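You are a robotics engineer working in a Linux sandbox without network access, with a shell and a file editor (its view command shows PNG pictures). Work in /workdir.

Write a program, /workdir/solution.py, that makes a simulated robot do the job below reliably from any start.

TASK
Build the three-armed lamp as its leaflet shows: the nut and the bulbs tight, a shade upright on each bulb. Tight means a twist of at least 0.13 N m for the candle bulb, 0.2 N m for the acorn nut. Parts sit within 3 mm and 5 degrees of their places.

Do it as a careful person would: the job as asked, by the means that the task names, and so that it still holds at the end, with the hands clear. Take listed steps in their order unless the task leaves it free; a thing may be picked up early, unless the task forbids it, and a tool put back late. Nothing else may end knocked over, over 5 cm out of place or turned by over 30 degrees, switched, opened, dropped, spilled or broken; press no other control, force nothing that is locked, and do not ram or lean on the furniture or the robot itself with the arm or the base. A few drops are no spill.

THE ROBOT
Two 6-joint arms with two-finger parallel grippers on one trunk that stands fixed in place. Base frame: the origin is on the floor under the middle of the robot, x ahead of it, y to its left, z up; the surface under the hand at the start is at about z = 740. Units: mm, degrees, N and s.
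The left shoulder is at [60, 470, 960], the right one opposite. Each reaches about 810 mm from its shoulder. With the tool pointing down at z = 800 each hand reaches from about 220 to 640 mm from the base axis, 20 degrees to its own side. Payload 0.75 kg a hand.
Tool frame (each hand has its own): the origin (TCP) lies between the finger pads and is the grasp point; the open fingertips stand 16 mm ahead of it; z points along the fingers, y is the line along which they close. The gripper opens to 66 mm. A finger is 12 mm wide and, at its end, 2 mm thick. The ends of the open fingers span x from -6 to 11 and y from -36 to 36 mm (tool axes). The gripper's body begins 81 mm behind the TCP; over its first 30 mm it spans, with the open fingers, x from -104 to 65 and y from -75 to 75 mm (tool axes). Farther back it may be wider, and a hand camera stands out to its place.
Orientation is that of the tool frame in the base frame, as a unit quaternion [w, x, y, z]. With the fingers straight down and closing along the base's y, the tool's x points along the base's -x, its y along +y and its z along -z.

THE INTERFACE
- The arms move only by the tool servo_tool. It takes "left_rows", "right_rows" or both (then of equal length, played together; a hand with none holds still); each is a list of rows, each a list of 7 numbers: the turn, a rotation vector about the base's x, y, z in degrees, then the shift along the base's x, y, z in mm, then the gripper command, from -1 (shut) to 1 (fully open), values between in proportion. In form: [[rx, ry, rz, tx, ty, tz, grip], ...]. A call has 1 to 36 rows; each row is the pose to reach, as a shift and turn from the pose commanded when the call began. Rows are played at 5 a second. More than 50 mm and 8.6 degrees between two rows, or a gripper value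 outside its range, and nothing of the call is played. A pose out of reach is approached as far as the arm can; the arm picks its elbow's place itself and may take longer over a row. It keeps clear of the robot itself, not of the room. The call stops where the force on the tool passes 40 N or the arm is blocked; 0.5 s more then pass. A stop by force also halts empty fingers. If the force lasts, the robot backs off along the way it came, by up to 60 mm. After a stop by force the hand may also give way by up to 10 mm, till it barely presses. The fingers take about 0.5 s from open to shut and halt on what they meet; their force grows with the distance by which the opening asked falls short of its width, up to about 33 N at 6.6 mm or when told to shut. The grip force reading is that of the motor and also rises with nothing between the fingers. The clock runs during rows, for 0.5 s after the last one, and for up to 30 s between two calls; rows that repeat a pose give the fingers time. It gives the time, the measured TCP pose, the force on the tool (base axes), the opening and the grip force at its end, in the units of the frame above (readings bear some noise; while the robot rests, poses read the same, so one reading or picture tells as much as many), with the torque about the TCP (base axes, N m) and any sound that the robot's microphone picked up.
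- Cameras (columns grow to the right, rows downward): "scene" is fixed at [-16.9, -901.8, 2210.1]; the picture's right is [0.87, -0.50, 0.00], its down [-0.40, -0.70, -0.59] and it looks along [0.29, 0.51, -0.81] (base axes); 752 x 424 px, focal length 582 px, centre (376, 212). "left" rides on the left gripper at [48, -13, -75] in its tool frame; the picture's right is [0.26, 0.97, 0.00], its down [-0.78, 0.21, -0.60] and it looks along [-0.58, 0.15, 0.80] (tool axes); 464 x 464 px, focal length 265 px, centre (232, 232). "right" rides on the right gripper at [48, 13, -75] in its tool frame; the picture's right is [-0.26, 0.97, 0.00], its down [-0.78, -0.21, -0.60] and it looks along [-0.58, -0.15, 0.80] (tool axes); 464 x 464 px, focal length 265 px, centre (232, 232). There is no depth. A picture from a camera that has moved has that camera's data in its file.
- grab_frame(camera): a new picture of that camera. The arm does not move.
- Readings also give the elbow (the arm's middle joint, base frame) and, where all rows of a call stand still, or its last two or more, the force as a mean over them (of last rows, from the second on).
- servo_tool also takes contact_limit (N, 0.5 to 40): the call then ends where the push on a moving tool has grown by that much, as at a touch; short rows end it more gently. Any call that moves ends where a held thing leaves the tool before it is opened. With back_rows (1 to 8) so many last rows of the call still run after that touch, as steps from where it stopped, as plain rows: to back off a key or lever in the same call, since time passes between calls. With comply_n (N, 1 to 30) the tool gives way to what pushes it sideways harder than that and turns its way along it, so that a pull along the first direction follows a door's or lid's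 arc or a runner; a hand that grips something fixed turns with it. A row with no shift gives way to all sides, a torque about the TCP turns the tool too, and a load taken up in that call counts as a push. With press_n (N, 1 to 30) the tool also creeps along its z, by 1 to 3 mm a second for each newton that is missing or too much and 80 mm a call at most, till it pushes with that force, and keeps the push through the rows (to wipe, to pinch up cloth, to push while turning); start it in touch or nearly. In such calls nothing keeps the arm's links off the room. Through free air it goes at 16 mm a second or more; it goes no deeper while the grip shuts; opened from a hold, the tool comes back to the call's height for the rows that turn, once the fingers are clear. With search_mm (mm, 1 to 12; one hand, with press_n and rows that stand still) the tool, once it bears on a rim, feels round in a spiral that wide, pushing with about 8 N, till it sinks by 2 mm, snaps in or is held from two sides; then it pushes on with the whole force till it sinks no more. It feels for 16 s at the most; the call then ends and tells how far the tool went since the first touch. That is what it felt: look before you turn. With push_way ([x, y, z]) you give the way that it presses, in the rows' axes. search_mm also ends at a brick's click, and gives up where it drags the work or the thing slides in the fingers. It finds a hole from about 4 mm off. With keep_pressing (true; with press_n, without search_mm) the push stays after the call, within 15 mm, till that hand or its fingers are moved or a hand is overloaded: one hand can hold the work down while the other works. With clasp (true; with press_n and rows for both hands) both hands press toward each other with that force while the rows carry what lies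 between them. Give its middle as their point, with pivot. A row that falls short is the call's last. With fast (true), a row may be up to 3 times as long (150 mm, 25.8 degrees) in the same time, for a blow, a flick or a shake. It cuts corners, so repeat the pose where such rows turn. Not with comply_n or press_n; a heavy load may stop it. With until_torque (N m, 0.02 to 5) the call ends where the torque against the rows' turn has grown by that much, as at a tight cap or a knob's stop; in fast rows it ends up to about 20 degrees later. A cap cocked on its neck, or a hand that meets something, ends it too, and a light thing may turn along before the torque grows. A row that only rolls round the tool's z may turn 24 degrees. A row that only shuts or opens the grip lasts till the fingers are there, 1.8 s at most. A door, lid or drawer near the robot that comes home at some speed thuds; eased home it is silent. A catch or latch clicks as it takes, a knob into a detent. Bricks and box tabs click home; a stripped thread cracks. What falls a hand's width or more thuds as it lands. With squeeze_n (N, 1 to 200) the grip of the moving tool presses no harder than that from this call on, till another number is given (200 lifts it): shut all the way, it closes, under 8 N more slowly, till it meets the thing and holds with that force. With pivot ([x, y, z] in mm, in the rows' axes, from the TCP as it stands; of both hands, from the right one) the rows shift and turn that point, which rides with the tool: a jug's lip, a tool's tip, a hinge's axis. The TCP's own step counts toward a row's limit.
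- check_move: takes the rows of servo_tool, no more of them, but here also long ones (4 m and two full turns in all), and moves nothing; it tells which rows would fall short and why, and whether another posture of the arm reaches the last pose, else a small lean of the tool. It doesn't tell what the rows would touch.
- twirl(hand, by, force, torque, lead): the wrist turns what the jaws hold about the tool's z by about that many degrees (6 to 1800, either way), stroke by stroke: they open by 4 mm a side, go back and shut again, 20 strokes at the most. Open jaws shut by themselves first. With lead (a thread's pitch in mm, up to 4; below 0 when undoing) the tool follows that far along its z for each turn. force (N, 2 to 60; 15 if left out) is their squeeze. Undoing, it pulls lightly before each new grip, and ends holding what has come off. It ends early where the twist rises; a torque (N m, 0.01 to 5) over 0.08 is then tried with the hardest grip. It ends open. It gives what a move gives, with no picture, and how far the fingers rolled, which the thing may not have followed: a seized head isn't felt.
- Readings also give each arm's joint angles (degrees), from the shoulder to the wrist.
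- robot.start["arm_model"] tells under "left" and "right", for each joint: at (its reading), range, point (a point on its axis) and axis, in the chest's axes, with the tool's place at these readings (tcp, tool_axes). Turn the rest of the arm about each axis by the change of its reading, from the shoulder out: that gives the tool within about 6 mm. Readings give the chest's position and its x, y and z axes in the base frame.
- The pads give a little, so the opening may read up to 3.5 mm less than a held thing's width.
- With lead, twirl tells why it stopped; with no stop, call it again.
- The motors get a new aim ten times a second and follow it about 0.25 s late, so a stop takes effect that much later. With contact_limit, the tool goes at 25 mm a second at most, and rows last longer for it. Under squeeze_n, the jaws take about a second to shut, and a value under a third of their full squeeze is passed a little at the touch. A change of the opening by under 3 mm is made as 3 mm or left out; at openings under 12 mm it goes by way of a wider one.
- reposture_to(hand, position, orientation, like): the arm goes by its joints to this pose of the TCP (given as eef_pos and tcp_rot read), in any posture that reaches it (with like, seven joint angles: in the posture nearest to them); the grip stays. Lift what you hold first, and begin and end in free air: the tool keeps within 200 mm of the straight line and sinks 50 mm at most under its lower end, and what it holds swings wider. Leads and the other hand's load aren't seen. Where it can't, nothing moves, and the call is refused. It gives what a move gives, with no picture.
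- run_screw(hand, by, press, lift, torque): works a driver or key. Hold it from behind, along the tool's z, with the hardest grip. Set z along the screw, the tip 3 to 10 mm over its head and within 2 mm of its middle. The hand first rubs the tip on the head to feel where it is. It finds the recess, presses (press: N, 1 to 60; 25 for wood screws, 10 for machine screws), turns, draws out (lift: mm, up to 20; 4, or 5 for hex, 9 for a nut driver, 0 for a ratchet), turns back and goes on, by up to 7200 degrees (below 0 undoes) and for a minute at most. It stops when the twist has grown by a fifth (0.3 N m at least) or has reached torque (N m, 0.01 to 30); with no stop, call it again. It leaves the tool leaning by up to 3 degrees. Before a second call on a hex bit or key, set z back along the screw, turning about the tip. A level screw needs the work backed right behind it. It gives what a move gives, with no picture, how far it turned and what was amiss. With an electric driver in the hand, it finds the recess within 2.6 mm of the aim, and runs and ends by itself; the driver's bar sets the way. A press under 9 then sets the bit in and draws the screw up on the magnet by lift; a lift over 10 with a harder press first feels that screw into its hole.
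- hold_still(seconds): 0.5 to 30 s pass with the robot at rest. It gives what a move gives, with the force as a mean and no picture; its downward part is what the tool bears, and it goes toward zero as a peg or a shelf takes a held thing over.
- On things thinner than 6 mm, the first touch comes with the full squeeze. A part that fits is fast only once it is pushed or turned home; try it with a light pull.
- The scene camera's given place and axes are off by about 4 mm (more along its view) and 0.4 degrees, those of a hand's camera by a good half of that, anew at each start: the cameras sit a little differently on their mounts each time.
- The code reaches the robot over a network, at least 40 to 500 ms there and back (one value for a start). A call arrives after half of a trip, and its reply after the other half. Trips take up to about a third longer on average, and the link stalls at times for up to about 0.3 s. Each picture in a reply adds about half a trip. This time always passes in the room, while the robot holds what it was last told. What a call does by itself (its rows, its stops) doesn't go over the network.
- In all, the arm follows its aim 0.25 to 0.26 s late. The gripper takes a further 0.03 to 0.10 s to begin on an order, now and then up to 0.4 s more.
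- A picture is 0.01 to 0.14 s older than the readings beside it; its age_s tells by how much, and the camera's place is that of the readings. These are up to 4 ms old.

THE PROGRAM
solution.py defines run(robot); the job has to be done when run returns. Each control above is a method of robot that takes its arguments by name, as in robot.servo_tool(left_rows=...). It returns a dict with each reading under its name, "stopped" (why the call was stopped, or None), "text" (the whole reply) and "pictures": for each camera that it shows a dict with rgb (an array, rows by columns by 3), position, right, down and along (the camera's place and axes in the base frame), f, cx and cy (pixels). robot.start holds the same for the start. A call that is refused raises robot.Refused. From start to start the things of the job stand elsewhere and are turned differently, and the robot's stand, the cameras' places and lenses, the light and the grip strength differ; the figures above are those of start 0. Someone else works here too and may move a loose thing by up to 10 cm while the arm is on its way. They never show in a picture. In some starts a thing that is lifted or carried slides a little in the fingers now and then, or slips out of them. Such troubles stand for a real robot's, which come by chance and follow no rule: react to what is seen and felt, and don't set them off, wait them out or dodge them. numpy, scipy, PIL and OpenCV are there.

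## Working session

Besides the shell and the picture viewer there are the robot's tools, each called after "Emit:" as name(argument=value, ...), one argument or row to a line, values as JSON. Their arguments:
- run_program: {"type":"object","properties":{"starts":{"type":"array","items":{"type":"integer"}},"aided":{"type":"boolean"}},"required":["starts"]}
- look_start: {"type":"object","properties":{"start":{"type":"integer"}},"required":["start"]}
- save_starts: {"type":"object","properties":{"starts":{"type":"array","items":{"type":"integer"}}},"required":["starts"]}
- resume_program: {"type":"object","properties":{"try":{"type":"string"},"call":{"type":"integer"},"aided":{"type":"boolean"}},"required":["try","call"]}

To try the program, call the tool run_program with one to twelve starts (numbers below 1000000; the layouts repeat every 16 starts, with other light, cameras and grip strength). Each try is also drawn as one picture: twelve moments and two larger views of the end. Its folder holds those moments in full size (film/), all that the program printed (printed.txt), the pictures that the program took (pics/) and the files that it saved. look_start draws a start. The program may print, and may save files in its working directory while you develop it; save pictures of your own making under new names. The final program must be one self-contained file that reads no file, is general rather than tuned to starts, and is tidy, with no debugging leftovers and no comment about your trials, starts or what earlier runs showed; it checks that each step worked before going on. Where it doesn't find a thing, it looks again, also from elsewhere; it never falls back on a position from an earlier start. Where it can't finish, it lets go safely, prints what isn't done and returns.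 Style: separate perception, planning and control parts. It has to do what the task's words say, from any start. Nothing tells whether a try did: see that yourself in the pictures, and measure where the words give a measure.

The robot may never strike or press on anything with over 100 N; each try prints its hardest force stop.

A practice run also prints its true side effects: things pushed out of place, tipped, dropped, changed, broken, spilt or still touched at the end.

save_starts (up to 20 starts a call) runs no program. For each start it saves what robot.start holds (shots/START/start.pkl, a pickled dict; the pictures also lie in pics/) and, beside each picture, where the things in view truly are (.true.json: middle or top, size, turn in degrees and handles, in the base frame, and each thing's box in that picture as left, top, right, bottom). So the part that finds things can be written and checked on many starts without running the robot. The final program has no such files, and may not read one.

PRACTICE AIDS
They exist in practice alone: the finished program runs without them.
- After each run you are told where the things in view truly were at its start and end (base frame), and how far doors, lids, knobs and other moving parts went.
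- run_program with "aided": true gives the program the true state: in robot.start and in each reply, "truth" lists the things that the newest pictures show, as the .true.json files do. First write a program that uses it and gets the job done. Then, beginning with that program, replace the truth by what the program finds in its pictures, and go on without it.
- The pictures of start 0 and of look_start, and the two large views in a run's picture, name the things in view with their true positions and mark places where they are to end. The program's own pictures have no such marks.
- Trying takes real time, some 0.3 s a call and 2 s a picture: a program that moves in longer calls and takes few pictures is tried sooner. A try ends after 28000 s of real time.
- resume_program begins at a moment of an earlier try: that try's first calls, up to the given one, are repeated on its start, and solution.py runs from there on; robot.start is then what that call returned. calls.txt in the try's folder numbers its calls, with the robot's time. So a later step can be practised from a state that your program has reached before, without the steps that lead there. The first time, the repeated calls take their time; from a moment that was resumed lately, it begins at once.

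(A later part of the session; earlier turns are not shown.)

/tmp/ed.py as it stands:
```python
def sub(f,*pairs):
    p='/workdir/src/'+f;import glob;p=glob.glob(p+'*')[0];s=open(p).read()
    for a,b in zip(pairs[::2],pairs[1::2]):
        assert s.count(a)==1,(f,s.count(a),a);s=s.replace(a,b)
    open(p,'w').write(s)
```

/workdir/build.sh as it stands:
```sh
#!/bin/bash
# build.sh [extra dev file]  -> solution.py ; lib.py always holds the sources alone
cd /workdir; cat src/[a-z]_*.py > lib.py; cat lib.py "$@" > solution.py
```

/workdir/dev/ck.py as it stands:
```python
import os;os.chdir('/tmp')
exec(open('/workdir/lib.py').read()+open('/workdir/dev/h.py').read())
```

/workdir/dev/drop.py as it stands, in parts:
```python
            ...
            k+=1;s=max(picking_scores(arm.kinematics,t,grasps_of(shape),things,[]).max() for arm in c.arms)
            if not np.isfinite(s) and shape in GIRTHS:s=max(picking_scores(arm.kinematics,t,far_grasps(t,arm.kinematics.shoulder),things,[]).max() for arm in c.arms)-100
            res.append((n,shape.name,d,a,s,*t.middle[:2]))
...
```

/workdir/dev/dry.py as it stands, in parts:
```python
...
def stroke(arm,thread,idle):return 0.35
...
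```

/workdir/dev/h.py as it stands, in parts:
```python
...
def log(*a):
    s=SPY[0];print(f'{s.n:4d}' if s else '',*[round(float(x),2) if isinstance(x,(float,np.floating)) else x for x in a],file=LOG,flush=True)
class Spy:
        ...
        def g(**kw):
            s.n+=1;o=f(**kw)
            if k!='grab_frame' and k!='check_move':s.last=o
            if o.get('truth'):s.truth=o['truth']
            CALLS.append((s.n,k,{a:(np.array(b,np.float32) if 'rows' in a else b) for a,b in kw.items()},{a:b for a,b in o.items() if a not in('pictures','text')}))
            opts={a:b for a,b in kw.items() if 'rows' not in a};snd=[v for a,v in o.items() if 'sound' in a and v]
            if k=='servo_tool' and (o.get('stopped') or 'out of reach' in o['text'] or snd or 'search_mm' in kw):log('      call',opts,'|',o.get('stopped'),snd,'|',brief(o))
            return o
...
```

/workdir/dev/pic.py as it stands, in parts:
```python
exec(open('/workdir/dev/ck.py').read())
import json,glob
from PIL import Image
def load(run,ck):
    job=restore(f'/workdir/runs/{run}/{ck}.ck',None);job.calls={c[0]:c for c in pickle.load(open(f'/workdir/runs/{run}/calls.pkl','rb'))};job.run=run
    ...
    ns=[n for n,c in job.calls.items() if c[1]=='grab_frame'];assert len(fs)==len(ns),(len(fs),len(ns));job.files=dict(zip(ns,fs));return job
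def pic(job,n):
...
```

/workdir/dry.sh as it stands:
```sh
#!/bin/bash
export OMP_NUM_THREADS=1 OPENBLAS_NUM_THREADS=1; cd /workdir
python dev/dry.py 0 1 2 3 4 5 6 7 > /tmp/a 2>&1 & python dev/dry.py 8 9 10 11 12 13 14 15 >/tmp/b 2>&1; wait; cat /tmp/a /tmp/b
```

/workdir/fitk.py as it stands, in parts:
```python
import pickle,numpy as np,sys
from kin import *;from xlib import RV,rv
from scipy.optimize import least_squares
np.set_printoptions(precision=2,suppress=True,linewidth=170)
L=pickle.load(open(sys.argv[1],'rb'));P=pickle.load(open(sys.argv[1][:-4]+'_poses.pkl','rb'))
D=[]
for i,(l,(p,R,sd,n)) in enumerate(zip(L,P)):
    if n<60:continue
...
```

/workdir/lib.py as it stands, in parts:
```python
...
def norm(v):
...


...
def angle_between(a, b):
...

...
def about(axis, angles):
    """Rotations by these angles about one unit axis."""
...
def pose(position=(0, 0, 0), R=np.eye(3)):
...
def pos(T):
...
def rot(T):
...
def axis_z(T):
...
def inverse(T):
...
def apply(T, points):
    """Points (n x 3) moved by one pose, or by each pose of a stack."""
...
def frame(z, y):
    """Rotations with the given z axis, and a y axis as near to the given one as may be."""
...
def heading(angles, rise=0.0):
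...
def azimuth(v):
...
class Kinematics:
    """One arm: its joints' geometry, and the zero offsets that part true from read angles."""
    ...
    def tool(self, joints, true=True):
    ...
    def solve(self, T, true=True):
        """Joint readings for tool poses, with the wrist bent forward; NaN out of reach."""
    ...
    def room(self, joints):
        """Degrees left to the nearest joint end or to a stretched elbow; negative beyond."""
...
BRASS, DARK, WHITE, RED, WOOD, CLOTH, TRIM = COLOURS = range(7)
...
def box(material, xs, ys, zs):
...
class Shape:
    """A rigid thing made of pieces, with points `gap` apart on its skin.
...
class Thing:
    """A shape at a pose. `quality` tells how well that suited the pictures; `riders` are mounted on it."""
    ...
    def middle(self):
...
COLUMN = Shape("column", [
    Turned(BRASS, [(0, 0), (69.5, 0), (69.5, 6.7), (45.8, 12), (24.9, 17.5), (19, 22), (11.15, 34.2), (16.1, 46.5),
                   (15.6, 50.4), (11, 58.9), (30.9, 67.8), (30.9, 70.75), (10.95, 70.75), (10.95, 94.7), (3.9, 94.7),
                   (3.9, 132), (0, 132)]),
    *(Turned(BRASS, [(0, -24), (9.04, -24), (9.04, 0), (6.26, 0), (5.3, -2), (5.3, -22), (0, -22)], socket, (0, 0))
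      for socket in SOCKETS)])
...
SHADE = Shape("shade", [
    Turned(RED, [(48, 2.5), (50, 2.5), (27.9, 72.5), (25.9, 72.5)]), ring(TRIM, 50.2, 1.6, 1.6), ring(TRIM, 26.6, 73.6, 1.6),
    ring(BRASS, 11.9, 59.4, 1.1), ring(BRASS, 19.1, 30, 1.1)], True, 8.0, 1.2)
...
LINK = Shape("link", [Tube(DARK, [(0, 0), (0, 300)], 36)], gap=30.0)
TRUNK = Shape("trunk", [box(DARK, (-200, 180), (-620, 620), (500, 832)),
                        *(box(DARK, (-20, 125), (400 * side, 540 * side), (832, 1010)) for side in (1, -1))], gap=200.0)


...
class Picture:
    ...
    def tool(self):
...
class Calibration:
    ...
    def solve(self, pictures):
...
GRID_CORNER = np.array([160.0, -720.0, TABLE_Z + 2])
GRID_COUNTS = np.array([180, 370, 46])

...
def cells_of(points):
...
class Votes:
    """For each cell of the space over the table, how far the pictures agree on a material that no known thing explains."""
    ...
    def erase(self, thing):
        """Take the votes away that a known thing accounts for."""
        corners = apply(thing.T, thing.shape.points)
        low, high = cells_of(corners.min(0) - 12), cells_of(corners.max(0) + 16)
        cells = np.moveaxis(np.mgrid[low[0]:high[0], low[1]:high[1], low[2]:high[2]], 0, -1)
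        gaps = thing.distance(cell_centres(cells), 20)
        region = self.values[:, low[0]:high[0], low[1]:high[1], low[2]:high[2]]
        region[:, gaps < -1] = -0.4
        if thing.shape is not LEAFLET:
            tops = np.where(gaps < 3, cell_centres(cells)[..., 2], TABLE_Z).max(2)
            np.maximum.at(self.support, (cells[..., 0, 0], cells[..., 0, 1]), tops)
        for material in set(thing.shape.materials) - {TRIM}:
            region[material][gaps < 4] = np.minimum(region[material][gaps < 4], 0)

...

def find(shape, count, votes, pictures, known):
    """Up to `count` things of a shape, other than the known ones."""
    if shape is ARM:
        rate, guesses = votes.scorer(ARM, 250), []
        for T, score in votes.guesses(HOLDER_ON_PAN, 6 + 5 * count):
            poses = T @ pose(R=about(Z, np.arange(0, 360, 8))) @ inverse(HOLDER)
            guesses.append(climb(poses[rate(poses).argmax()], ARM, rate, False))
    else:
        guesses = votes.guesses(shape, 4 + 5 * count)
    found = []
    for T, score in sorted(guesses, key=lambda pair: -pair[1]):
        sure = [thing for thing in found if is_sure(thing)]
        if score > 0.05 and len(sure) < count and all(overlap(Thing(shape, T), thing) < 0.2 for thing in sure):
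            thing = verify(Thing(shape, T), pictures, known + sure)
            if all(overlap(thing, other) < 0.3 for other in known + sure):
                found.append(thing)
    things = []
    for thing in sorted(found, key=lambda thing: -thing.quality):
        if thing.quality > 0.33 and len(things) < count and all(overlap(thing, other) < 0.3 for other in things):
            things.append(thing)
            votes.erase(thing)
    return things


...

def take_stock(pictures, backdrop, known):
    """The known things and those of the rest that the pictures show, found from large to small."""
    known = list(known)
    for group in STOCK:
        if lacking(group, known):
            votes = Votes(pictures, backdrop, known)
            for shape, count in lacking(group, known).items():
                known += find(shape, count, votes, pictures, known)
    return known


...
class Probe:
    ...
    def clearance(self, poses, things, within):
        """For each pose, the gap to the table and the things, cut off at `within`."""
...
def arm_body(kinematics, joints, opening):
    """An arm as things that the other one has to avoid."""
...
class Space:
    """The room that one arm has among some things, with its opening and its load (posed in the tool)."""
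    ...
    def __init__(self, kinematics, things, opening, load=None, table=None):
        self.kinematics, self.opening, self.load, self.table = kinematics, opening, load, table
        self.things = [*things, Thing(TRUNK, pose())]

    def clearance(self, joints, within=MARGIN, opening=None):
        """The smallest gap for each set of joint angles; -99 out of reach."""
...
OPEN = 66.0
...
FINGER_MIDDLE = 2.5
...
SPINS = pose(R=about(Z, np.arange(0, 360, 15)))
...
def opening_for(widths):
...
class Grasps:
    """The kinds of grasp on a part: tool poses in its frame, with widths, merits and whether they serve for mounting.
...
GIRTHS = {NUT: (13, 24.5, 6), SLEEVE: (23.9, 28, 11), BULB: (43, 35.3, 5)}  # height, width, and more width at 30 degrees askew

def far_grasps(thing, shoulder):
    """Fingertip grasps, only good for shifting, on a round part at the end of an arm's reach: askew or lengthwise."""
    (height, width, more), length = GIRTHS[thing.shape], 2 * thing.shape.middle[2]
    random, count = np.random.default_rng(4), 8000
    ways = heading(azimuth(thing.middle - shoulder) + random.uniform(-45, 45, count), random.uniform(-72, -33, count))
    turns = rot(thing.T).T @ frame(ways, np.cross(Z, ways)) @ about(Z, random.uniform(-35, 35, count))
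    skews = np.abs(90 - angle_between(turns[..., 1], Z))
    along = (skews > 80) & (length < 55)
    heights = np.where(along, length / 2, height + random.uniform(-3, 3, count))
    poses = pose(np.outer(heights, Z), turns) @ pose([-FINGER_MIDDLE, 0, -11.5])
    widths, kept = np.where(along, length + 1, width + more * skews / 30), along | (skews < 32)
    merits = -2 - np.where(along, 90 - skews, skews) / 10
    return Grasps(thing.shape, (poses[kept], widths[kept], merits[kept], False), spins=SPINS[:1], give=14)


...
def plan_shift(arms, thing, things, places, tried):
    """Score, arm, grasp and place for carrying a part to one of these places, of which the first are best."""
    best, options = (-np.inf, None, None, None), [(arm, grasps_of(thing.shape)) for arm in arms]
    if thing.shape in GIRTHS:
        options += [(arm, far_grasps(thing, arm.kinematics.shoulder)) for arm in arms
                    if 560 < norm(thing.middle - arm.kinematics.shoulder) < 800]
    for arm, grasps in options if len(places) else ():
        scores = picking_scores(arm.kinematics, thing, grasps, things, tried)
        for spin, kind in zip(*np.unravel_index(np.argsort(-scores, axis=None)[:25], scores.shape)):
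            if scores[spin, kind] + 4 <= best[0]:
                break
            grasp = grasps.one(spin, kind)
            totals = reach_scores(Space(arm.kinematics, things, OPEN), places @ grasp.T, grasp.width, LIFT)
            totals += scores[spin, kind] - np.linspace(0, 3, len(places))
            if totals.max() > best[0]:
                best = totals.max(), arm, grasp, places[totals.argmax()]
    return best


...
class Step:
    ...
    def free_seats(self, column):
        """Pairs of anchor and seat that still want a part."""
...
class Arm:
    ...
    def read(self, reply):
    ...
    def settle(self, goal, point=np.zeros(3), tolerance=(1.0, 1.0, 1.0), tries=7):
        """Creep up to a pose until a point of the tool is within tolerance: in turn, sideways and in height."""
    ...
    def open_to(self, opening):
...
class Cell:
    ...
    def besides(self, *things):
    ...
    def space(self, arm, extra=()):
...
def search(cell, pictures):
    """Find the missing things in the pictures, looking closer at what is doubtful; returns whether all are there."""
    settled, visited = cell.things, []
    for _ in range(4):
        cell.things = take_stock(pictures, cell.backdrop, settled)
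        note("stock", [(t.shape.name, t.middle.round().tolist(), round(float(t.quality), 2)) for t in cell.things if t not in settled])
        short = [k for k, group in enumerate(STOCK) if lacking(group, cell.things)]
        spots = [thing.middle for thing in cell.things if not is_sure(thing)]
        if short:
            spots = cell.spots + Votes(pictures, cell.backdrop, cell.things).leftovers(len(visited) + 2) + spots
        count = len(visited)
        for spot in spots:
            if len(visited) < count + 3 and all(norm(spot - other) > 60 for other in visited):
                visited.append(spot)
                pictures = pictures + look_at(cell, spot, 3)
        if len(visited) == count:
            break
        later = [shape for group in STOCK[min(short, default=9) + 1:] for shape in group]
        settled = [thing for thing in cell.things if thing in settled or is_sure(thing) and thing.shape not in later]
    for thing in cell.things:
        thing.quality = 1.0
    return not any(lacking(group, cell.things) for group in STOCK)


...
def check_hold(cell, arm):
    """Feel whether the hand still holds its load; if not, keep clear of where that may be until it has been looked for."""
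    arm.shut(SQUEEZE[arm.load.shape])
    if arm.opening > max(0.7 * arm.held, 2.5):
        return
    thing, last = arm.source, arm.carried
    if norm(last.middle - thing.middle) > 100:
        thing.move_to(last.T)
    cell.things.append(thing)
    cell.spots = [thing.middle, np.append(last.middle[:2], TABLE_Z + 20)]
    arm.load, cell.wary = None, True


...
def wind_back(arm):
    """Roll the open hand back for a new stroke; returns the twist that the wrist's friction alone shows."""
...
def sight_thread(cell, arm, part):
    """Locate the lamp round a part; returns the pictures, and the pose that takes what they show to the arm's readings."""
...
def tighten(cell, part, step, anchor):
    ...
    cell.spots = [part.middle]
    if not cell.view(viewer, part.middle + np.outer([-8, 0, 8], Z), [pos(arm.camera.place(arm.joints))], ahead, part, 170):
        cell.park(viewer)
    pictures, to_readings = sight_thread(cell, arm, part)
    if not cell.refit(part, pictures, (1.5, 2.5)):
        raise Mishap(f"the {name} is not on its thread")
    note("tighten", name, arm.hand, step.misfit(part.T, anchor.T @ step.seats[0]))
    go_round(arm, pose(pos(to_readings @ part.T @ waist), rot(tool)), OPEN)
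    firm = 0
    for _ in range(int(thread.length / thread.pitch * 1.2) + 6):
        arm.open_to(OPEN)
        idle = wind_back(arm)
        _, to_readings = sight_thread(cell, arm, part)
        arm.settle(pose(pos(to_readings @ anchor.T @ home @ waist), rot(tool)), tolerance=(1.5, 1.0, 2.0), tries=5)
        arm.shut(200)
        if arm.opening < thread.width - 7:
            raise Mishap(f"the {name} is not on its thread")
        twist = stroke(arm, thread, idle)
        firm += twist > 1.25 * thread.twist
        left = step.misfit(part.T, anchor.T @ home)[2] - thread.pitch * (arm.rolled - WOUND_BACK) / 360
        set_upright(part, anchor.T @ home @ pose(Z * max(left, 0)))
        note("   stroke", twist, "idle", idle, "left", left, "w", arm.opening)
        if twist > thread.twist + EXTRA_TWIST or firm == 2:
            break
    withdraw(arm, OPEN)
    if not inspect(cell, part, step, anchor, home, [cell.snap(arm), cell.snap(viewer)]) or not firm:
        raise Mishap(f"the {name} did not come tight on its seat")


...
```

View /tmp/sc.png

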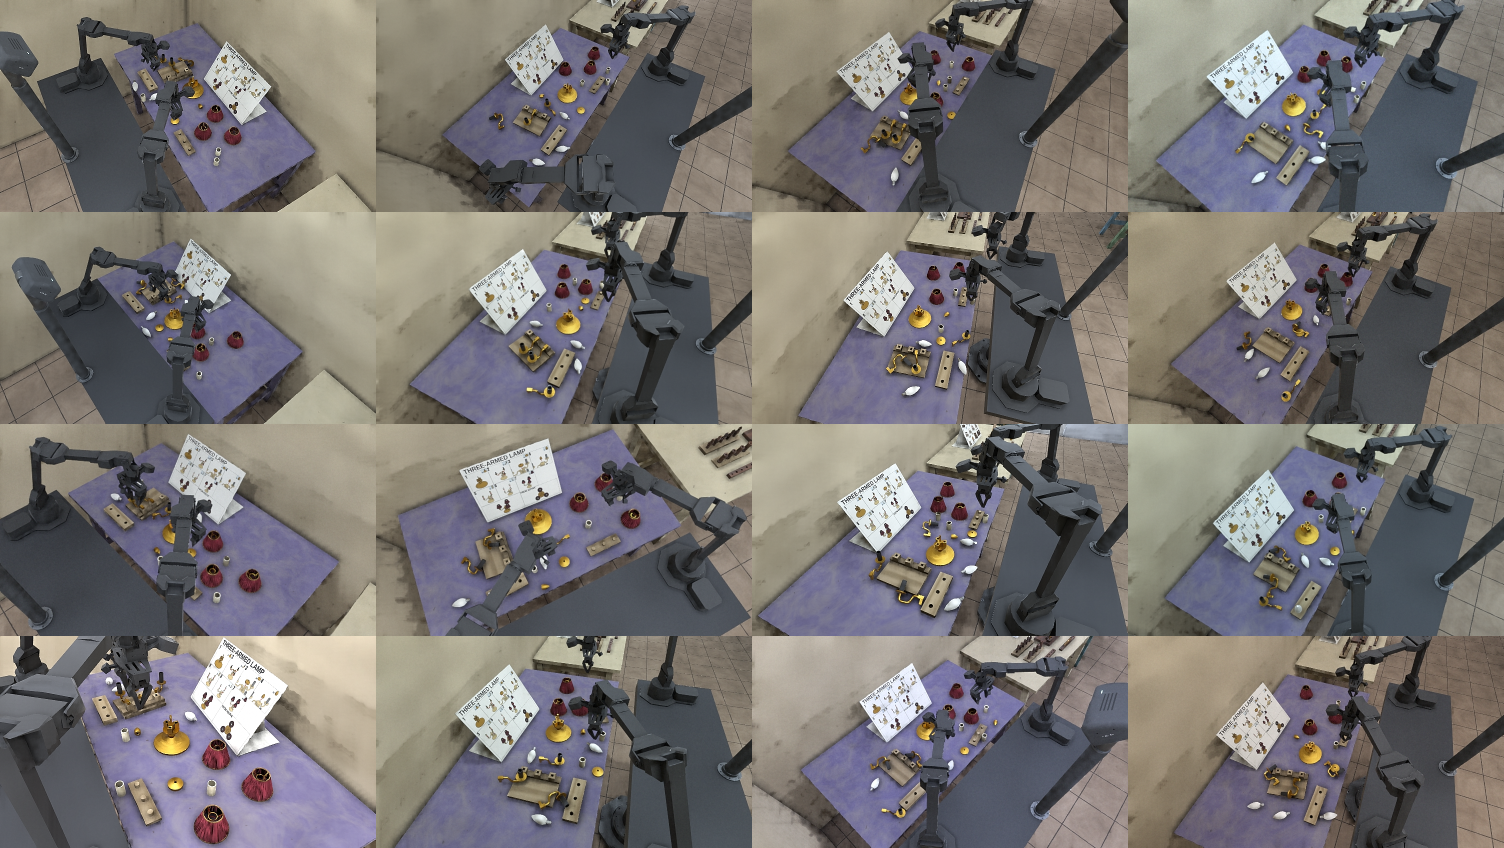

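```bash
cd /workdir; cat > /tmp/p4.py <<'EOF'
exec(open('/tmp/ed.py').read())
sub('c_','''TRUNK = Shape("trunk", [box(DARK, (-200, 180), (-620, 620), (500, 832)),
                        *(box(DARK, (-20, 125), (400 * side, 540 * side), (832, 1010)) for side in (1, -1))], gap=200.0)
''','''BOUNDS = Shape("the robot's trunk, and the room beyond the table", [
    box(DARK, (-200, 180), (-620, 620), (500, 832)), box(DARK, (880, 1100), (-900, 900), (500, 1600)),
    *(box(DARK, (-20, 125), (400 * side, 540 * side), (832, 1010)) for side in (1, -1)),
    *(box(DARK, (-400, 900), (795 * side, 1100 * side), (500, 1600)) for side in (1, -1))], gap=400.0)
''')
sub('h_','Thing(TRUNK, pose())','Thing(BOUNDS, pose())')
sub('f_','GRID_COUNTS = np.array([180, 370, 46])','GRID_COUNTS = np.array([180, 370, 58])',
'cells_of(corners.max(0) + 16)','cells_of(corners.max(0) + 12) + 1',
'''def find(shape, count, votes, pictures, known):
    """Up to `count` things of a shape, other than the known ones."""''','''def find(shape, count, votes, pictures, known, hints=()):
    """Up to `count` things of a shape, other than the known ones. `hints` are things that may well be there."""''',
'''    found = []
    for T, score in sorted(guesses, key=lambda pair: -pair[1]):''','''    guesses += [(hint.T, 0.1) for hint in hints if hint.shape is shape]
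    found = []
    for T, score in sorted(guesses, key=lambda pair: -pair[1]):''',
'def take_stock(pictures, backdrop, known):','def take_stock(pictures, backdrop, known, hints):',
'known += find(shape, count, votes, pictures, known)','known += find(shape, count, votes, pictures, known, hints)')
sub('q_','''    settled, visited = cell.things, []
''','''    settled, visited = cell.things, []
    hints = [Thing(step.shape, anchor.T @ seat) for lamp in cell.things if lamp.shape is COLUMN and lamp.riders
             for step in STEPS for anchor, seat in step.free_seats(lamp)]
''','take_stock(pictures, cell.backdrop, settled)','take_stock(pictures, cell.backdrop, settled, hints)')
sub('r_','if arm.opening > max(0.7 * arm.held, 2.5):','if arm.opening > max(0.8 * arm.held - 4, 2.0):')
sub('s_','''    firm = 0
    for _ in''','''    firm, idles = 0, []
    for _ in''','''        idle = wind_back(arm)
        _, to_readings = sight_thread(cell, arm, part)
        arm.settle(pose(pos(to_readings @ anchor.T @ home @ waist), rot(tool)), tolerance=(1.5, 1.0, 2.0), tries=5)
''','''        idles.append(wind_back(arm))
        _, to_readings = sight_thread(cell, arm, part)
        arm.open_to(opening_for(thread.width))
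        arm.settle(pose(pos(to_readings @ part.T @ waist), rot(tool)), tolerance=(1.5, 1.0, 2.0), tries=5)
''','twist = stroke(arm, thread, idle)','twist = stroke(arm, thread, np.mean(idles))','"idle", idle, "left"','"idle", np.mean(idles), "left"')
EOF
python /tmp/p4.py; grep -n TRUNK src/* dev/dry.py; ./build.sh dev/h.py; cat > /tmp/t3.py <<'EOF'
exec(open('/workdir/dev/pic.py').read())
job=load('025_start131',968);c=job.cell
sh=[t for t in job.loose if t.shape is SHADE];print([t.middle for t in sh]);c.things=c.besides(*sh)
for lo,hi in((971,978),(936,968)):
  ps=[pic(job,n) for n in job.files if lo<=n<=hi];print(len(ps))
  hints=[Thing(step.shape, anchor.T @ seat) for step in STEPS for anchor, seat in step.free_seats(c.column)]
  for h in ([],hints):
    t=time.time();r=take_stock(ps,c.backdrop,c.things,h);print([(x.shape.name,x.middle,round(x.quality,2)) for x in r if x not in c.things],time.time()-t)
Votes(ps[:2],c.backdrop,c.things+sh)
print(resource.getrusage(0).ru_maxrss//1024)
EOF
python /tmp/t3.py; python dev/lg.py 025_start132 68 122 'XX' | cut -c1-170;  python dev/lg.py 025_start131 34 95 'recheck' | cut -c1-170
```

```text
[array([ 461.26,   85.99, 1012.89])]
4
[] 3.152151346206665
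[('shade', array([455.36,  84.68, 927.55]), np.float64(0.61))] 3.3538620471954346
16
[] 4.799168586730957
[('shade', array([455.84,  84.59, 927.04]), np.float64(0.73))] 4.1299333572387695
461
 68 refit cover [.25 -.20 .00 1.1 -1.4 -.39] [.90] [111] q .90
 68 ---- mark clock 167 cpu 44 mem 699
 68 fetch bulb [215 83 757] left scores [1.1] width 35.3 lean 14.4 shift to [356 623 768]
 72 refit bulb [.31 .01 .09 -.18 -.52 -.03] [.83] [103] q .80
 75 call {} | None [] | left hand out of reach, approached as far as the arm can: row 3 (row 3: the arm would meet the robot's body; short by 5.0 mm and .00 degrees) / le
 76 call {} | None [] | left hand out of reach, approached as far as the arm can: row 1 (row 1: the arm would meet the robot's body; short by 8.0 mm and .00 degrees) / le
 77 call {} | None [] | left hand out of reach, approached as far as the arm can: row 1 (row 1: the arm would meet the robot's body; short by 9.0 mm and .00 degrees) / le
 78 call {} | None [] | left hand out of reach, approached as far as the arm can: row 1 (row 1: the arm would meet the robot's body; short by 9.0 mm and .00 degrees) / le
 79 call {} | None [] | left hand out of reach, approached as far as the arm can: row 1 (row 1: the arm would meet the robot's body; short by 9.0 mm and .00 degrees) / le
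 80 call {} | None [] | left hand out of reach, approached as far as the arm can: row 1 (row 1: the arm would meet the robot's body; short by 9.0 mm and .00 degrees) / le
 81 call {} | None [] | left hand out of reach, approached as far as the arm can: row 1 (row 1: the arm would meet the robot's body; short by 9.0 mm and .00 degrees) / le
 82 call {} | None [] | left hand out of reach, approached as far as the arm can: row 1 (row 1: the arm would meet the robot's body; short by 9.0 mm and .00 degrees) / le
 82 around 10.4 [.07 -.11 -.03 2.5 1.0 12.5]
 82 shut [.07 -.11 -.03 2.5 1.0 12.5] width 35.3 49.6
 83 MISHAP the left hand did not get its grip
 83 at take < grip < pick_up < shift_one < stand_column < next_move < work
 93 look at [215 83 757] 4
 93 recheck column [415 52.5 806] [-.11 -.01 .02] q .85
 93 recheck arm rack [467 317 767] [.10 .21 .15] q .89
 93 recheck bulb rack [276 340 751] [-.02 -.09 -.05] q .93
 93 recheck sleeve board [268 -184 753] [.11 -.04 -.03] q .79
 93 recheck arm [494 185 784] [.29 .55 -.18] q .72
 93 recheck arm [621 305 763] [1.2 .90 -.59] q .70
 93 recheck bulb [215 82 757] [-.17 .35 -.57] q .57
 93 recheck bulb [310 167 757] [-.32 -.05 -.02] q .93
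 93 recheck sleeve [213 -239 764] [-.07 -1.1 .14] q .54
 93 stock []
 93 ---- mark clock 214 cpu 49 mem 699
 93 fetch bulb [215 83 756] left scores [.02] width 35.3 lean 14.6 shift to [356 623 767]
 95 refit bulb [1.3 .16 -.19 -.18 -.07 .70] [.85] [90] q .81
 98 call {} | None [] | left hand out of reach, approached as far as the arm can: row 2 (row 2: the arm would meet the robot's body; short by 7.0 mm and .00 degrees) / le
 99 call {} | None [] | left hand out of reach, approached as far as the arm can: row 1 (row 1: the arm would meet the robot's body; short by 12.0 mm and .00 degrees) / l
 100 call {} | None [] | left hand out of reach, approached as far as the arm can: row 1 (row 1: the arm would meet the robot's body; short by 12.0 mm and .00 degrees) / 
 101 call {} | None [] | left hand out of reach, approached as far as the arm can: row 1 (row 1: the arm would meet the robot's body; short by 12.0 mm and .00 degrees) / 
 102 call {} | None [] | left hand out of reach, approached as far as the arm can: row 1 (row 1: the arm would meet the robot's body; short by 12.0 mm and .00 degrees) / 
 103 call {} | None [] | left hand out of reach, approached as far as the arm can: row 1 (row 1: the arm would meet the robot's body; short by 12.0 mm and .00 degrees) / 
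 104 call {} | None [] | left hand out of reach, approached as far as the arm can: row 1 (row 1: the arm would meet the robot's body; short by 12.0 mm and .00 degrees) / 
 105 call {} | None [] | left hand out of reach, approached as far as the arm can: row 1 (row 1: the arm would meet the robot's body; short by 11.0 mm and .00 degrees) / 
 105 around 16.7 [-.08 -.02 -.18 3.8 1.8 20.0]
 105 shut [-.08 -.02 -.18 3.8 1.8 20.0] width 35.3 49.6
 106 MISHAP the left hand did not get its grip
 106 at take < grip < pick_up < shift_one < stand_column < next_move < work
 116 look at [215 83 756] 4
 116 recheck column [414 52.5 806] [-.08 -.07 -.15] q .85
 116 recheck bulb rack [276 340 751] [.09 -.08 -.00] q .97
 116 recheck arm [495 186 784] [.09 -.10 -.15] q .73
 116 recheck bulb [215 83 756] [.40 -.26 .87] q .42
 116 recheck bulb [309 167 757] [-.05 .06 .09] q .84
 116 stock [('bulb', [215, 83, 757], .44)]
 122 look at [215 83 757] 3
 122 stock [('bulb', [215, 83, 757], .42)]
 122 ---- mark clock 274 cpu 60 mem 699
 122 fetch bulb [215 83 757] right scores [-2.4] width 36.8 lean 26.6 shift to [437 -337 768]
 34 calibration [[-.10 -.10 .10 2.0 -.00 -.20 -.00 -.10 .00 -.50 -1.2 3.8]
 34 stock [('column', [586, 57.0, 806], .85), ('shade', [656, -163, 778], .66), ('shade', [625, -349, 778], .64), ('shade', [475, -378, 779], .63), ('arm rack', [558, 308
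 34 ---- mark clock 59.8 cpu 26 mem 544
 34 fetch arm [431 23.3 784] left scores [7.8 9.7] width 13.1 lean 18.8 shift to [389 507 776]
 36 refit arm [-.54 -.99 .85 .53 .04 .20] [.71] [109] q .55
 40 around .84 [.13 -.03 .04 -.99 .64 .21]
 41 shut [-.02 .06 .14 -1.4 .26 -1.5] width 13.1 13.2
 51 refit arm [.26 .92 -.24 2.4 1.8 -.04] [.09] [145] q .05
 51 MISHAP the arm is not where it should be
 51 at put_down < shift_one < stand_column < next_move < work
 61 look at [400 560 788] 4
 61 stock [('arm', [438, 513, 755], .61)]
 61 ---- mark clock 143 cpu 32 mem 544
 61 fetch arm [409 122 757] left scores [7.9] width 20.7 lean 9.4 shift to [546 566 748]
 63 refit arm [.26 -.12 .20 .39 -.06 -.29] [.63] [235] q .54
 69 around .43 [.21 -.03 .14 .41 .45 .09]
 70 shut [.50 .24 .18 -.21 .93 -1.00] width 20.7 19.2
 79 refit arm [-2.5 .57 .18 .15 -1.4 -.27] [.31] [238] q .24
 79 MISHAP the arm is not where it should be
 79 at put_down < shift_one < stand_column < next_move < work
 89 look at [599 559 760] 4
 89 stock [('arm', [600, 554, 755], .60)]
 95 look at [600 554 755] 3
 95 stock [('arm', [600, 554, 755], .63)]
 95 ---- mark clock 220 cpu 39 mem 544
 95 haul left 7.8 [586 57.0 740] [462 36.7 740] site [360 20.0 740] [-.00 .00 22.5 -226 -37.0 .00]
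```

```bash
cd /workdir; cat > /tmp/p5.py <<'EOF'
exec(open('/tmp/ed.py').read())
sub('f_','''        region[:, gaps < -1] = -0.4
''','''        for material in (BRASS, DARK, WHITE, WOOD):  # a shade may be round any thing
            region[material][gaps < -1] = -0.4
''')
EOF
python /tmp/p5.py; ./build.sh dev/h.py; python /tmp/t3.py; grep -l "meet the robot" runs/0{19,2?}*/log.txt; cat > /tmp/t4.py <<'EOF'
exec(open('/workdir/dev/pic.py').read())
np.set_printoptions(precision=0)
import re
rows=[]
for d in sorted(glob.glob('/workdir/runs/02[345]_*')):
    C=pickle.load(open(d+'/calls.pkl','rb'));bad={int(l.split()[0]) for l in open(d+'/log.txt') if "meet the robot" in l}
    for n,k,kw,o in C:
        if k!='servo_tool':continue
        h='left' if 'left_rows' in kw else 'right';K=Kinematics(h);j=np.delete(o[h+'_joint angles'],2);T=K.tool(j)
        if pos(T)[0]>330 or pos(T)[2]>900:continue
        P=np.vstack([apply(t.T,t.shape.points) for t in arm_body(K,j,o[h+'_grip_width'])]);g=np.maximum(P[:,0]-180,P[:,2]-832);i=g.argmin()
        if g[i]<32 or n in bad:rows.append((d[-3:],n,h[0],n in bad,round(g[i]),P[i],apply(inverse(T),P[i:i+1])[0],pos(T),axis_z(T)*100))
last=None
for r in rows:
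    if last is None or r[0]!=last[0] or r[1]>last[1]+3 or r[3]!=last[3] or r[4]<last[4]-3:print(*r)
    last=r
EOF
python /tmp/t4.py
```

```text
[array([ 461.26,   85.99, 1012.89])]
4
[] 3.122519016265869
[('shade', array([455.36,  84.68, 927.55]), np.float64(0.61))] 3.480440139770508
16
[('shade', array([455.75,  84.64, 927.07]), np.float64(0.73))] 2.8181304931640625
[('shade', array([455.75,  84.64, 927.07]), np.float64(0.73))] 2.2807722091674805
445
runs/023_start96/log.txt
runs/025_start132/log.txt
108 71 l False 26 [206. 229. 858.] [-110.   14. -114.] [292.  95. 860.] [ 12. -78. -61.]
108 102 r False 29 [ 205. -189.  861.] [ 48. -27. -73.] [ 257. -116.  846.] [  7.  82. -56.]
108 276 l False 27 [134.  27. 859.] [-14.  75. -68.] [216. -20. 898.] [ 76. -48. -44.]
108 511 r False 30 [ 210. -192.  780.] [  8. -21.  16.] [ 233. -179.  789.] [-46.  22. -86.]
108 512 r False 22 [ 202. -183.  762.] [  9. -22.  16.] [ 225. -171.  772.] [-45.  23. -86.]
108 541 r False 28 [208. -86. 858.] [  1. -23.  16.] [230. -98. 871.] [  5.  51. -86.]
t96 369 r False 24 [ 202. -177.  856.] [ -10.  -75. -118.] [293. -78. 898.] [17. 97. 17.]
t96 647 l False 12 [192. 303. 841.] [-16. -75. -68.] [276. 314. 783.] [ 11.  29. -95.]
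t98 345 l False 24 [204.  56. 853.] [-14. -44. -23.] [233.  22. 826.] [-22. -10. -97.]
t98 347 l False 12 [192.  53. 830.] [-21. -49. -45.] [223.  15. 781.] [-23. -11. -97.]
t98 348 l False 4 [184.  77. 832.] [-16. -75. -68.] [218.  12. 761.] [-23. -11. -97.]
t98 840 r False 25 [ 83. -84. 857.] [ 1. 35. 16.] [ 98. -81. 893.] [ 67. -24. -70.]
t99 164 l False 29 [197. 115. 861.] [  26.  -75. -111.] [325.  80. 830.] [ 60. -31. -74.]
t99 196 r False 27 [ 206. -188.  859.] [ 66. -27. -89.] [ 279. -104.  835.] [ 11.  79. -61.]
t99 225 l False 30 [210. 104. 855.] [ 14. -75. -88.] [323.  86. 837.] [ 61. -33. -73.]
t99 567 r False 31 [ 197. -211.  863.] [-105.   18.  -92.] [ 295. -160.  774.] [   1.    5. -100.]
t99 768 l False 28 [208. 205. 860.] [  66.   27. -100.] [298. 250. 789.] [ 24.  30. -92.]
t99 851 l False 20 [186. 134. 852.] [ 66. -22. -73.] [276. 167. 822.] [ 46.  14. -88.]
t99 854 l False 10 [190. 163. 834.] [ 66.  11. -90.] [291. 166. 786.] [ 47.  12. -87.]
112 437 l False 21 [118. 169. 853.] [  1. -36.  16.] [130. 155. 888.] [ 70.  51. -50.]
112 629 l False 20 [200. 307. 846.] [ 14.  75. -68.] [282. 316. 786.] [  9.  28. -96.]
112 630 l False 16 [196. 299. 836.] [ 26.  75. -85.] [284. 323. 764.] [ 10.  29. -95.]
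122 526 l False 18 [196. -75. 850.] [  66.  -22. -108.] [309. -86. 790.] [ 48. -13. -87.]
124 516 r False 21 [ 201. -139.  851.] [ -9. -33.  -6.] [ 214. -171.  844.] [  -1.    1. -100.]
124 519 r False 13 [ 193. -145.  845.] [-21. -28. -44.] [ 217. -170.  801.] [  -1.    1. -100.]
130 237 r False 31 [211.  58. 861.] [-18. -42. -34.] [229.  19. 824.] [-23.  -7. -97.]
130 239 r False 22 [202.  64. 831.] [-21. -49. -45.] [223.  17. 783.] [-23.  -6. -97.]
130 240 r False 15 [195.  61. 809.] [-21. -49. -45.] [216.  15. 761.] [-23.  -6. -97.]
131 437 r False 31 [ 196. -208.  863.] [-105.   18.  -92.] [ 295. -159.  774.] [   1.    6. -100.]
131 628 l False 28 [205. 207. 860.] [  66.   27. -100.] [297. 249. 791.] [ 27.  27. -92.]
131 720 l False 30 [187. 136. 862.] [ 66. -22. -73.] [278. 166. 829.] [ 46.   8. -88.]
131 723 l False 8 [188. 172. 834.] [ 66.  11. -90.] [290. 171. 786.] [ 48.   8. -87.]
132 38 l False 26 [203. -71. 858.] [ 26. -75. -82.] [293. -58. 790.] [ 24. -27. -93.]
132 71 l False 15 [195.  85. 843.] [ 15. -39.  -3.] [234.  76. 833.] [-19. -10. -98.]
132 74 l False 12 [192.  91. 842.] [ 21. -42. -48.] [227.  72. 788.] [-19.  -9. -98.]
132 75 l True 8 [188.  98. 834.] [ 28. -43. -50.] [224.  72. 778.] [-19. -10. -98.]
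132 83 l False 20 [200.  93. 852.] [ 20. -36. -20.] [233.  76. 825.] [-21.  -8. -97.]
132 84 l False 14 [194.  85. 837.] [ 15. -39.  -3.] [233.  75. 826.] [-21.  -9. -97.]
132 90 l False 27 [100. 115. 859.] [  1. -35.  16.] [122. 116. 890.] [ 49.  20. -85.]
132 94 l False 15 [195.  83. 842.] [-7. 39. -1.] [233.  82. 834.] [-20. -13. -97.]
132 97 l False 10 [190.  99. 838.] [-21.  41. -45.] [224.  80. 788.] [-20. -10. -97.]
132 98 l True 8 [188.  99. 834.] [-21.  41. -45.] [223.  80. 784.] [-20. -10. -98.]
132 106 l False 21 [201.  89. 852.] [ -9.  34. -15.] [232.  83. 831.] [-20.  -9. -98.]
132 107 l False 15 [195.  85. 840.] [-7. 39. -1.] [233.  84. 831.] [-20.  -9. -98.]
132 111 l False 25 [ 98. 115. 857.] [  1. -35.  16.] [120. 115. 888.] [ 48.  20. -85.]
132 115 l False 27 [ 93. -41. 859.] [ 1. 35. 16.] [110. -31. 892.] [ 58.   7. -81.]
132 121 l False 26 [ 98. 116. 858.] [  1. -35.  16.] [120. 116. 890.] [ 48.  20. -85.]
132 123 r False 12 [192.  44. 841.] [15. 40. -3.] [232.  59. 835.] [-21.  39. -90.]
132 127 r False 8 [188.  34. 832.] [ 26.  47. -65.] [222.  83. 772.] [-21.  39. -90.]
132 156 r False 27 [ 202. -140.  859.] [ 66. -27. -89.] [284. -61. 862.] [ 19.  94. -28.]
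132 457 r False 31 [211. -18. 858.] [  55.   27. -108.] [322.  20. 897.] [ 84.  52. -14.]
132 463 r False 32 [212. -17. 858.] [  55.   27. -108.] [323.  21. 898.] [ 85.  51. -14.]
132 477 r False 9 [175. -41. 841.] [  66.   27. -100.] [280.  -6. 893.] [ 85.  51. -14.]
132 646 r False 29 [ 209. -262.  784.] [-4. 22. 11.] [ 227. -246.  791.] [-45.  24. -86.]
132 647 r False 19 [ 199. -255.  766.] [-4. 22. 11.] [ 217. -240.  774.] [-44.  25. -86.]
134 685 l False 29 [209. 550. 847.] [-110.   22. -131.] [301. 417. 787.] [ 13. -51. -85.]
```

```bash
cd /workdir; python - <<'EOF'
exec(open('/tmp/ed.py').read())
sub('c_','box(DARK, (-200, 180), (-620, 620), (500, 832))','box(DARK, (-200, 185), (-620, 620), (500, 837))')
EOF
./build.sh dev/h.py; timeout 578 ./dry.sh | cut -c1-300
```

```text
0 61s 47 m 166 pics buLv coRv nuR~v HL[350  10] arL arL arLv arL> coR nuR slL slR slR buL buL buL shR shR shR  
1 40s 49 m 166 pics coLv HR[360  30] HL[360  30] arL arL arL(-6)> coL nuL~v nuL slR slR slR buL buL buL(-4) shR shR shR  
2 45s 51 m 168 pics shRv HR[330 -40] HR[330 -40] HR[330 -40] arL arL arL(-5)> coL nuR slR slR slR buL buL buL shR shR shR  
3 35s 51 m 168 pics arLv arLv HL[360  20] HR[360  20] arL arL arL> coR nuL slR slR slR buL buL buL shR shR shRv shR  
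4 90s 37 m 124 pics nuL~v coLv HL[320  30] arL arL> arL(-4)> coL nuL slR slR slR buL buL [no grasp was found for the bulb] [no grasp was found for the bulb] [no grasp was found for the bulb] [no grasp was found for the bulb] [no grasp was found for the bulb] [no grasp was found for the bulb] UNDONE 
5 38s 42 m 158 pics HL[350  30] arL arL arL coR nuR slR slR slL buL buL buL(-3)> shR shR shR  
6 51s 52 m 175 pics slLv nuL~v HL[370  90] HL[370  90] arL arL arL(-5)> coL nuL slR slL slL buL buL buL shR shR(-4) shL shR  
7 60s 61 m 186 pics buLv arLv coLv HL[360  80] HL[360  80] HL[360  80] HL[360  80] arL arL(-6)> arL(-12)>> coL nuR slR slR slR buL buL buL shR shR shRv shR  
8 46s 43 m 158 pics nuR~v buR~(-4)v HR[320  80] arL arL arL coR nuR slR slR slR buL buR buL shR shR shR  
9 49s 58 m 176 pics arRv buLv coRv HL[330 -10] HR[330 -10] HR[330 -10] arR arL(-4)> arL(-7)> coR nuL(-5) slL slR slR buL buL buL shR shR shR  
10 54s 66 m 182 pics buLv nuLv HL[370 190] arL(-13)>> arL(-13)>> arL(-14)>> coL nuL slL slR slL buL buL buL shL shR shR [room -0.5 in line_up]  
11 44s 55 m 172 pics slRv coLv HR[370  20] arL arL> arL(-7)> coL nuR slR slR slR buL buL buL(-4)> shR shR shRv shR  
12 39s 46 m 156 pics slLv HR[320 -30] arL arL arL coR nuL slL slR slR buL buL buL shR shR shR  
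13 63s 50 m 170 pics slLv buRv nuRv HR[370 -30] arL arL> arL(-4)> coL nuR slR slR slL buL buR buL~v buL shR shR shR  
14 58s 51 m 168 pics buLv buRv coRv HR[330 -20] arL arL> arL(-4)> coR nuR slR slR slR buR buL buL shR shR shR  
15 71s 63 m 186 pics arLv slRv coLv HL[360  80] nuL~(-7)v arL(-4)> arL(-12)>> arL(-13)>> coL nuL slR slR slR buL buL buL(-3)> shR shR shR  
```

```bash
cd /workdir; python - <<'EOF'
exec(open('/tmp/ed.py').read())
sub('c_','box(DARK, (-200, 185), (-620, 620), (500, 837))','box(DARK, (-200, 180), (-620, 620), (500, 832))')
sub('i_','''def far_grasps(thing, shoulder):
    """Fingertip grasps, only good for shifting, on a round part at the end of an arm's reach: askew or lengthwise."""
    (height, width, more), length = GIRTHS[thing.shape], 2 * thing.shape.middle[2]
    random, count = np.random.default_rng(4), 8000
    ways = heading(azimuth(thing.middle - shoulder) + random.uniform(-45, 45, count), random.uniform(-72, -33, count))
    turns = rot(thing.T).T @ frame(ways, np.cross(Z, ways)) @ about(Z, random.uniform(-35, 35, count))
    skews = np.abs(90 - angle_between(turns[..., 1], Z))
    along = (skews > 80) & (length < 55)
    heights = np.where(along, length / 2, height + random.uniform(-3, 3, count))
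    poses = pose(np.outer(heights, Z), turns) @ pose([-FINGER_MIDDLE, 0, -11.5])
    widths, kept = np.where(along, length + 1, width + more * skews / 30), along | (skews < 32)
    merits = -2 - np.where(along, 90 - skews, skews) / 10
    return Grasps(thing.shape, (poses[kept], widths[kept], merits[kept], False), spins=SPINS[:1], give=14)
''','''def odd_grasps(thing, space):
    """Fingertip grasps, only good for shifting, on a round part that is far off or hemmed in: askew or lengthwise."""
    (height, width, more), length = GIRTHS[thing.shape], 2 * thing.shape.middle[2]
    random, count = np.random.default_rng(4), 60000
    ways = heading(random.uniform(0, 360, count), np.degrees(np.arcsin(random.uniform(-1, -0.3, count))))
    turns = rot(thing.T).T @ frame(ways, np.cross(Z, ways)) @ about(Z, random.uniform(0, 360, count))
    skews = np.abs(90 - angle_between(turns[..., 1], Z))
    along = (skews > 80) & (length < 55)
    heights = np.where(along, length / 2, height + random.uniform(-3, 3, count))
    poses = pose(np.outer(heights, Z), turns) @ pose([-FINGER_MIDDLE, 0, -11.5])
    widths, merits = np.where(along, length + 1, width + more * skews / 30), -2 - np.where(along, 90 - skews, skews) / 10
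    tools = thing.T @ poses
    joints = space.kinematics.solve(tools)
    rows = np.nonzero((along | (skews < 32)) & (np.abs(tools[:, 2, 1]) < 0.5) & (space.kinematics.room(joints) > 1))[0][:6000]
    rows = np.append(rows[space.clearance(joints[rows], 2, opening_for(widths[rows])) > 0.5][:1000], 0)
    return Grasps(thing.shape, (poses[rows], widths[rows], merits[rows], False), spins=SPINS[:1], give=14)
''','''    if thing.shape in GIRTHS:
        options += [(arm, far_grasps(thing, arm.kinematics.shoulder)) for arm in arms
                    if 560 < norm(thing.middle - arm.kinematics.shoulder) < 800]
''','''    if thing.shape in GIRTHS:
        options += [(arm, odd_grasps(thing, Space(arm.kinematics, things, OPEN))) for arm in arms]
''')
s=open('/workdir/dev/drop.py').read()
s=s.replace("far_grasps(t,arm.kinematics.shoulder)","odd_grasps(t,Space(arm.kinematics,things,OPEN))").replace("things,[]).max() for arm in c.arms)-100","things,[]).max(initial=-np.inf) for arm in c.arms)-100")
s+="\nprint(time.process_time())\n"
open('/workdir/dev/drop.py','w').write(s)
open('/workdir/dev/dropr.py','w').write('''import pickle,numpy as np
R=pickle.load(open('/tmp/drop0.pkl','rb'))+pickle.load(open('/tmp/drop1.pkl','rb'))
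for nm in ('cover','nut','sleeve','bulb'):
    A=np.array([r[2:] for r in R if r[1]==nm])
    print(nm,[f'{lo}-{hi}: none {np.isinf(A[m,2]).mean():.2f} odd-only {((A[m,2]<-50)&np.isfinite(A[m,2])).mean():.2f} n{m.sum()}' for lo,hi in((60,110),(110,140),(140,190)) for m in [(A[:,0]>=lo)&(A[:,0]<hi)]])
    print('  none at',A[np.isinf(A[:,2])][:,3:].astype(int).tolist())
''')
EOF
./build.sh dev/h.py; (OMP_NUM_THREADS=1 python dev/drop.py 0 2 4 6 8 10 & OMP_NUM_THREADS=1 python dev/drop.py 1 3 5 7 9 11 & wait); python dev/dropr.py
```

```text
147.299912781
214.763605475
cover ['60-110: none 0.30 odd-only 0.00 n40', '110-140: none 0.14 odd-only 0.00 n42', '140-190: none 0.00 odd-only 0.00 n86']
  none at [[435, -60], [385, 116], [225, -58], [205, -10], [268, 33], [508, 104], [247, -23], [390, 294], [384, -69], [455, 34], [454, -2], [444, 55], [351, -71], [297, -2], [337, -111], [337, -69], [463, 80], [466, 3]]
nut ['60-110: none 0.13 odd-only 0.46 n63', '110-140: none 0.02 odd-only 0.32 n53', '140-190: none 0.00 odd-only 0.13 n52']
  none at [[234, -68], [229, -84], [306, 40], [237, 45], [225, 56], [461, 115], [250, 195], [367, -63], [367, -76]]
sleeve ['60-110: none 0.18 odd-only 0.21 n38', '110-140: none 0.02 odd-only 0.21 n52', '140-190: none 0.03 odd-only 0.15 n78']
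  none at [[312, 47], [202, -117], [196, 107], [231, 72], [217, 58], [278, -58], [489, 116], [460, 68], [365, -75], [450, 73]]
bulb ['60-110: none 0.12 odd-only 0.37 n43', '110-140: none 0.05 odd-only 0.21 n43', '140-190: none 0.01 odd-only 0.11 n82']
  none at [[429, -22], [304, 48], [218, -39], [198, 115], [276, -23], [428, 84], [287, 165], [435, 80]]
```

```bash
cd /workdir && ls && wc -l src/*.py && cat build.sh dry.sh && cat /tmp/ed.py
```

```text
build.sh
dev
dry.sh
e1.py
e2.py
fitk.py
kin.py
lib.py
m.py
ml.py
par.sh
pics
runs
sfm.py
shots
solution.py
src
start0
t.py
tt.py
u.py
v
xlib.py
z.py
   208 src/a_geometry.py
   273 src/b_shapes.py
    75 src/c_parts.py
   271 src/d_pictures.py
   140 src/e_fitting.py
   291 src/f_finding.py
   180 src/h_clearance.py
   327 src/i_grasps.py
   136 src/j_site.py
    46 src/k_leaflet.py
   226 src/m_control.py
   113 src/p_cell.py
    98 src/q_looking.py
   167 src/r_handling.py
   184 src/s_mounting.py
   227 src/t_job.py
  2962 total
#!/bin/bash
# build.sh [extra dev file]  -> solution.py ; lib.py always holds the sources alone
cd /workdir; cat src/[a-z]_*.py > lib.py; cat lib.py "$@" > solution.py
#!/bin/bash
export OMP_NUM_THREADS=1 OPENBLAS_NUM_THREADS=1; cd /workdir
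python dev/dry.py 0 1 2 3 4 5 6 7 > /tmp/a 2>&1 & python dev/dry.py 8 9 10 11 12 13 14 15 >/tmp/b 2>&1; wait; cat /tmp/a /tmp/b
def sub(f,*pairs):
    p='/workdir/src/'+f;import glob;p=glob.glob(p+'*')[0];s=open(p).read()
    for a,b in zip(pairs[::2],pairs[1::2]):
        assert s.count(a)==1,(f,s.count(a),a);s=s.replace(a,b)
    open(p,'w').write(s)
```

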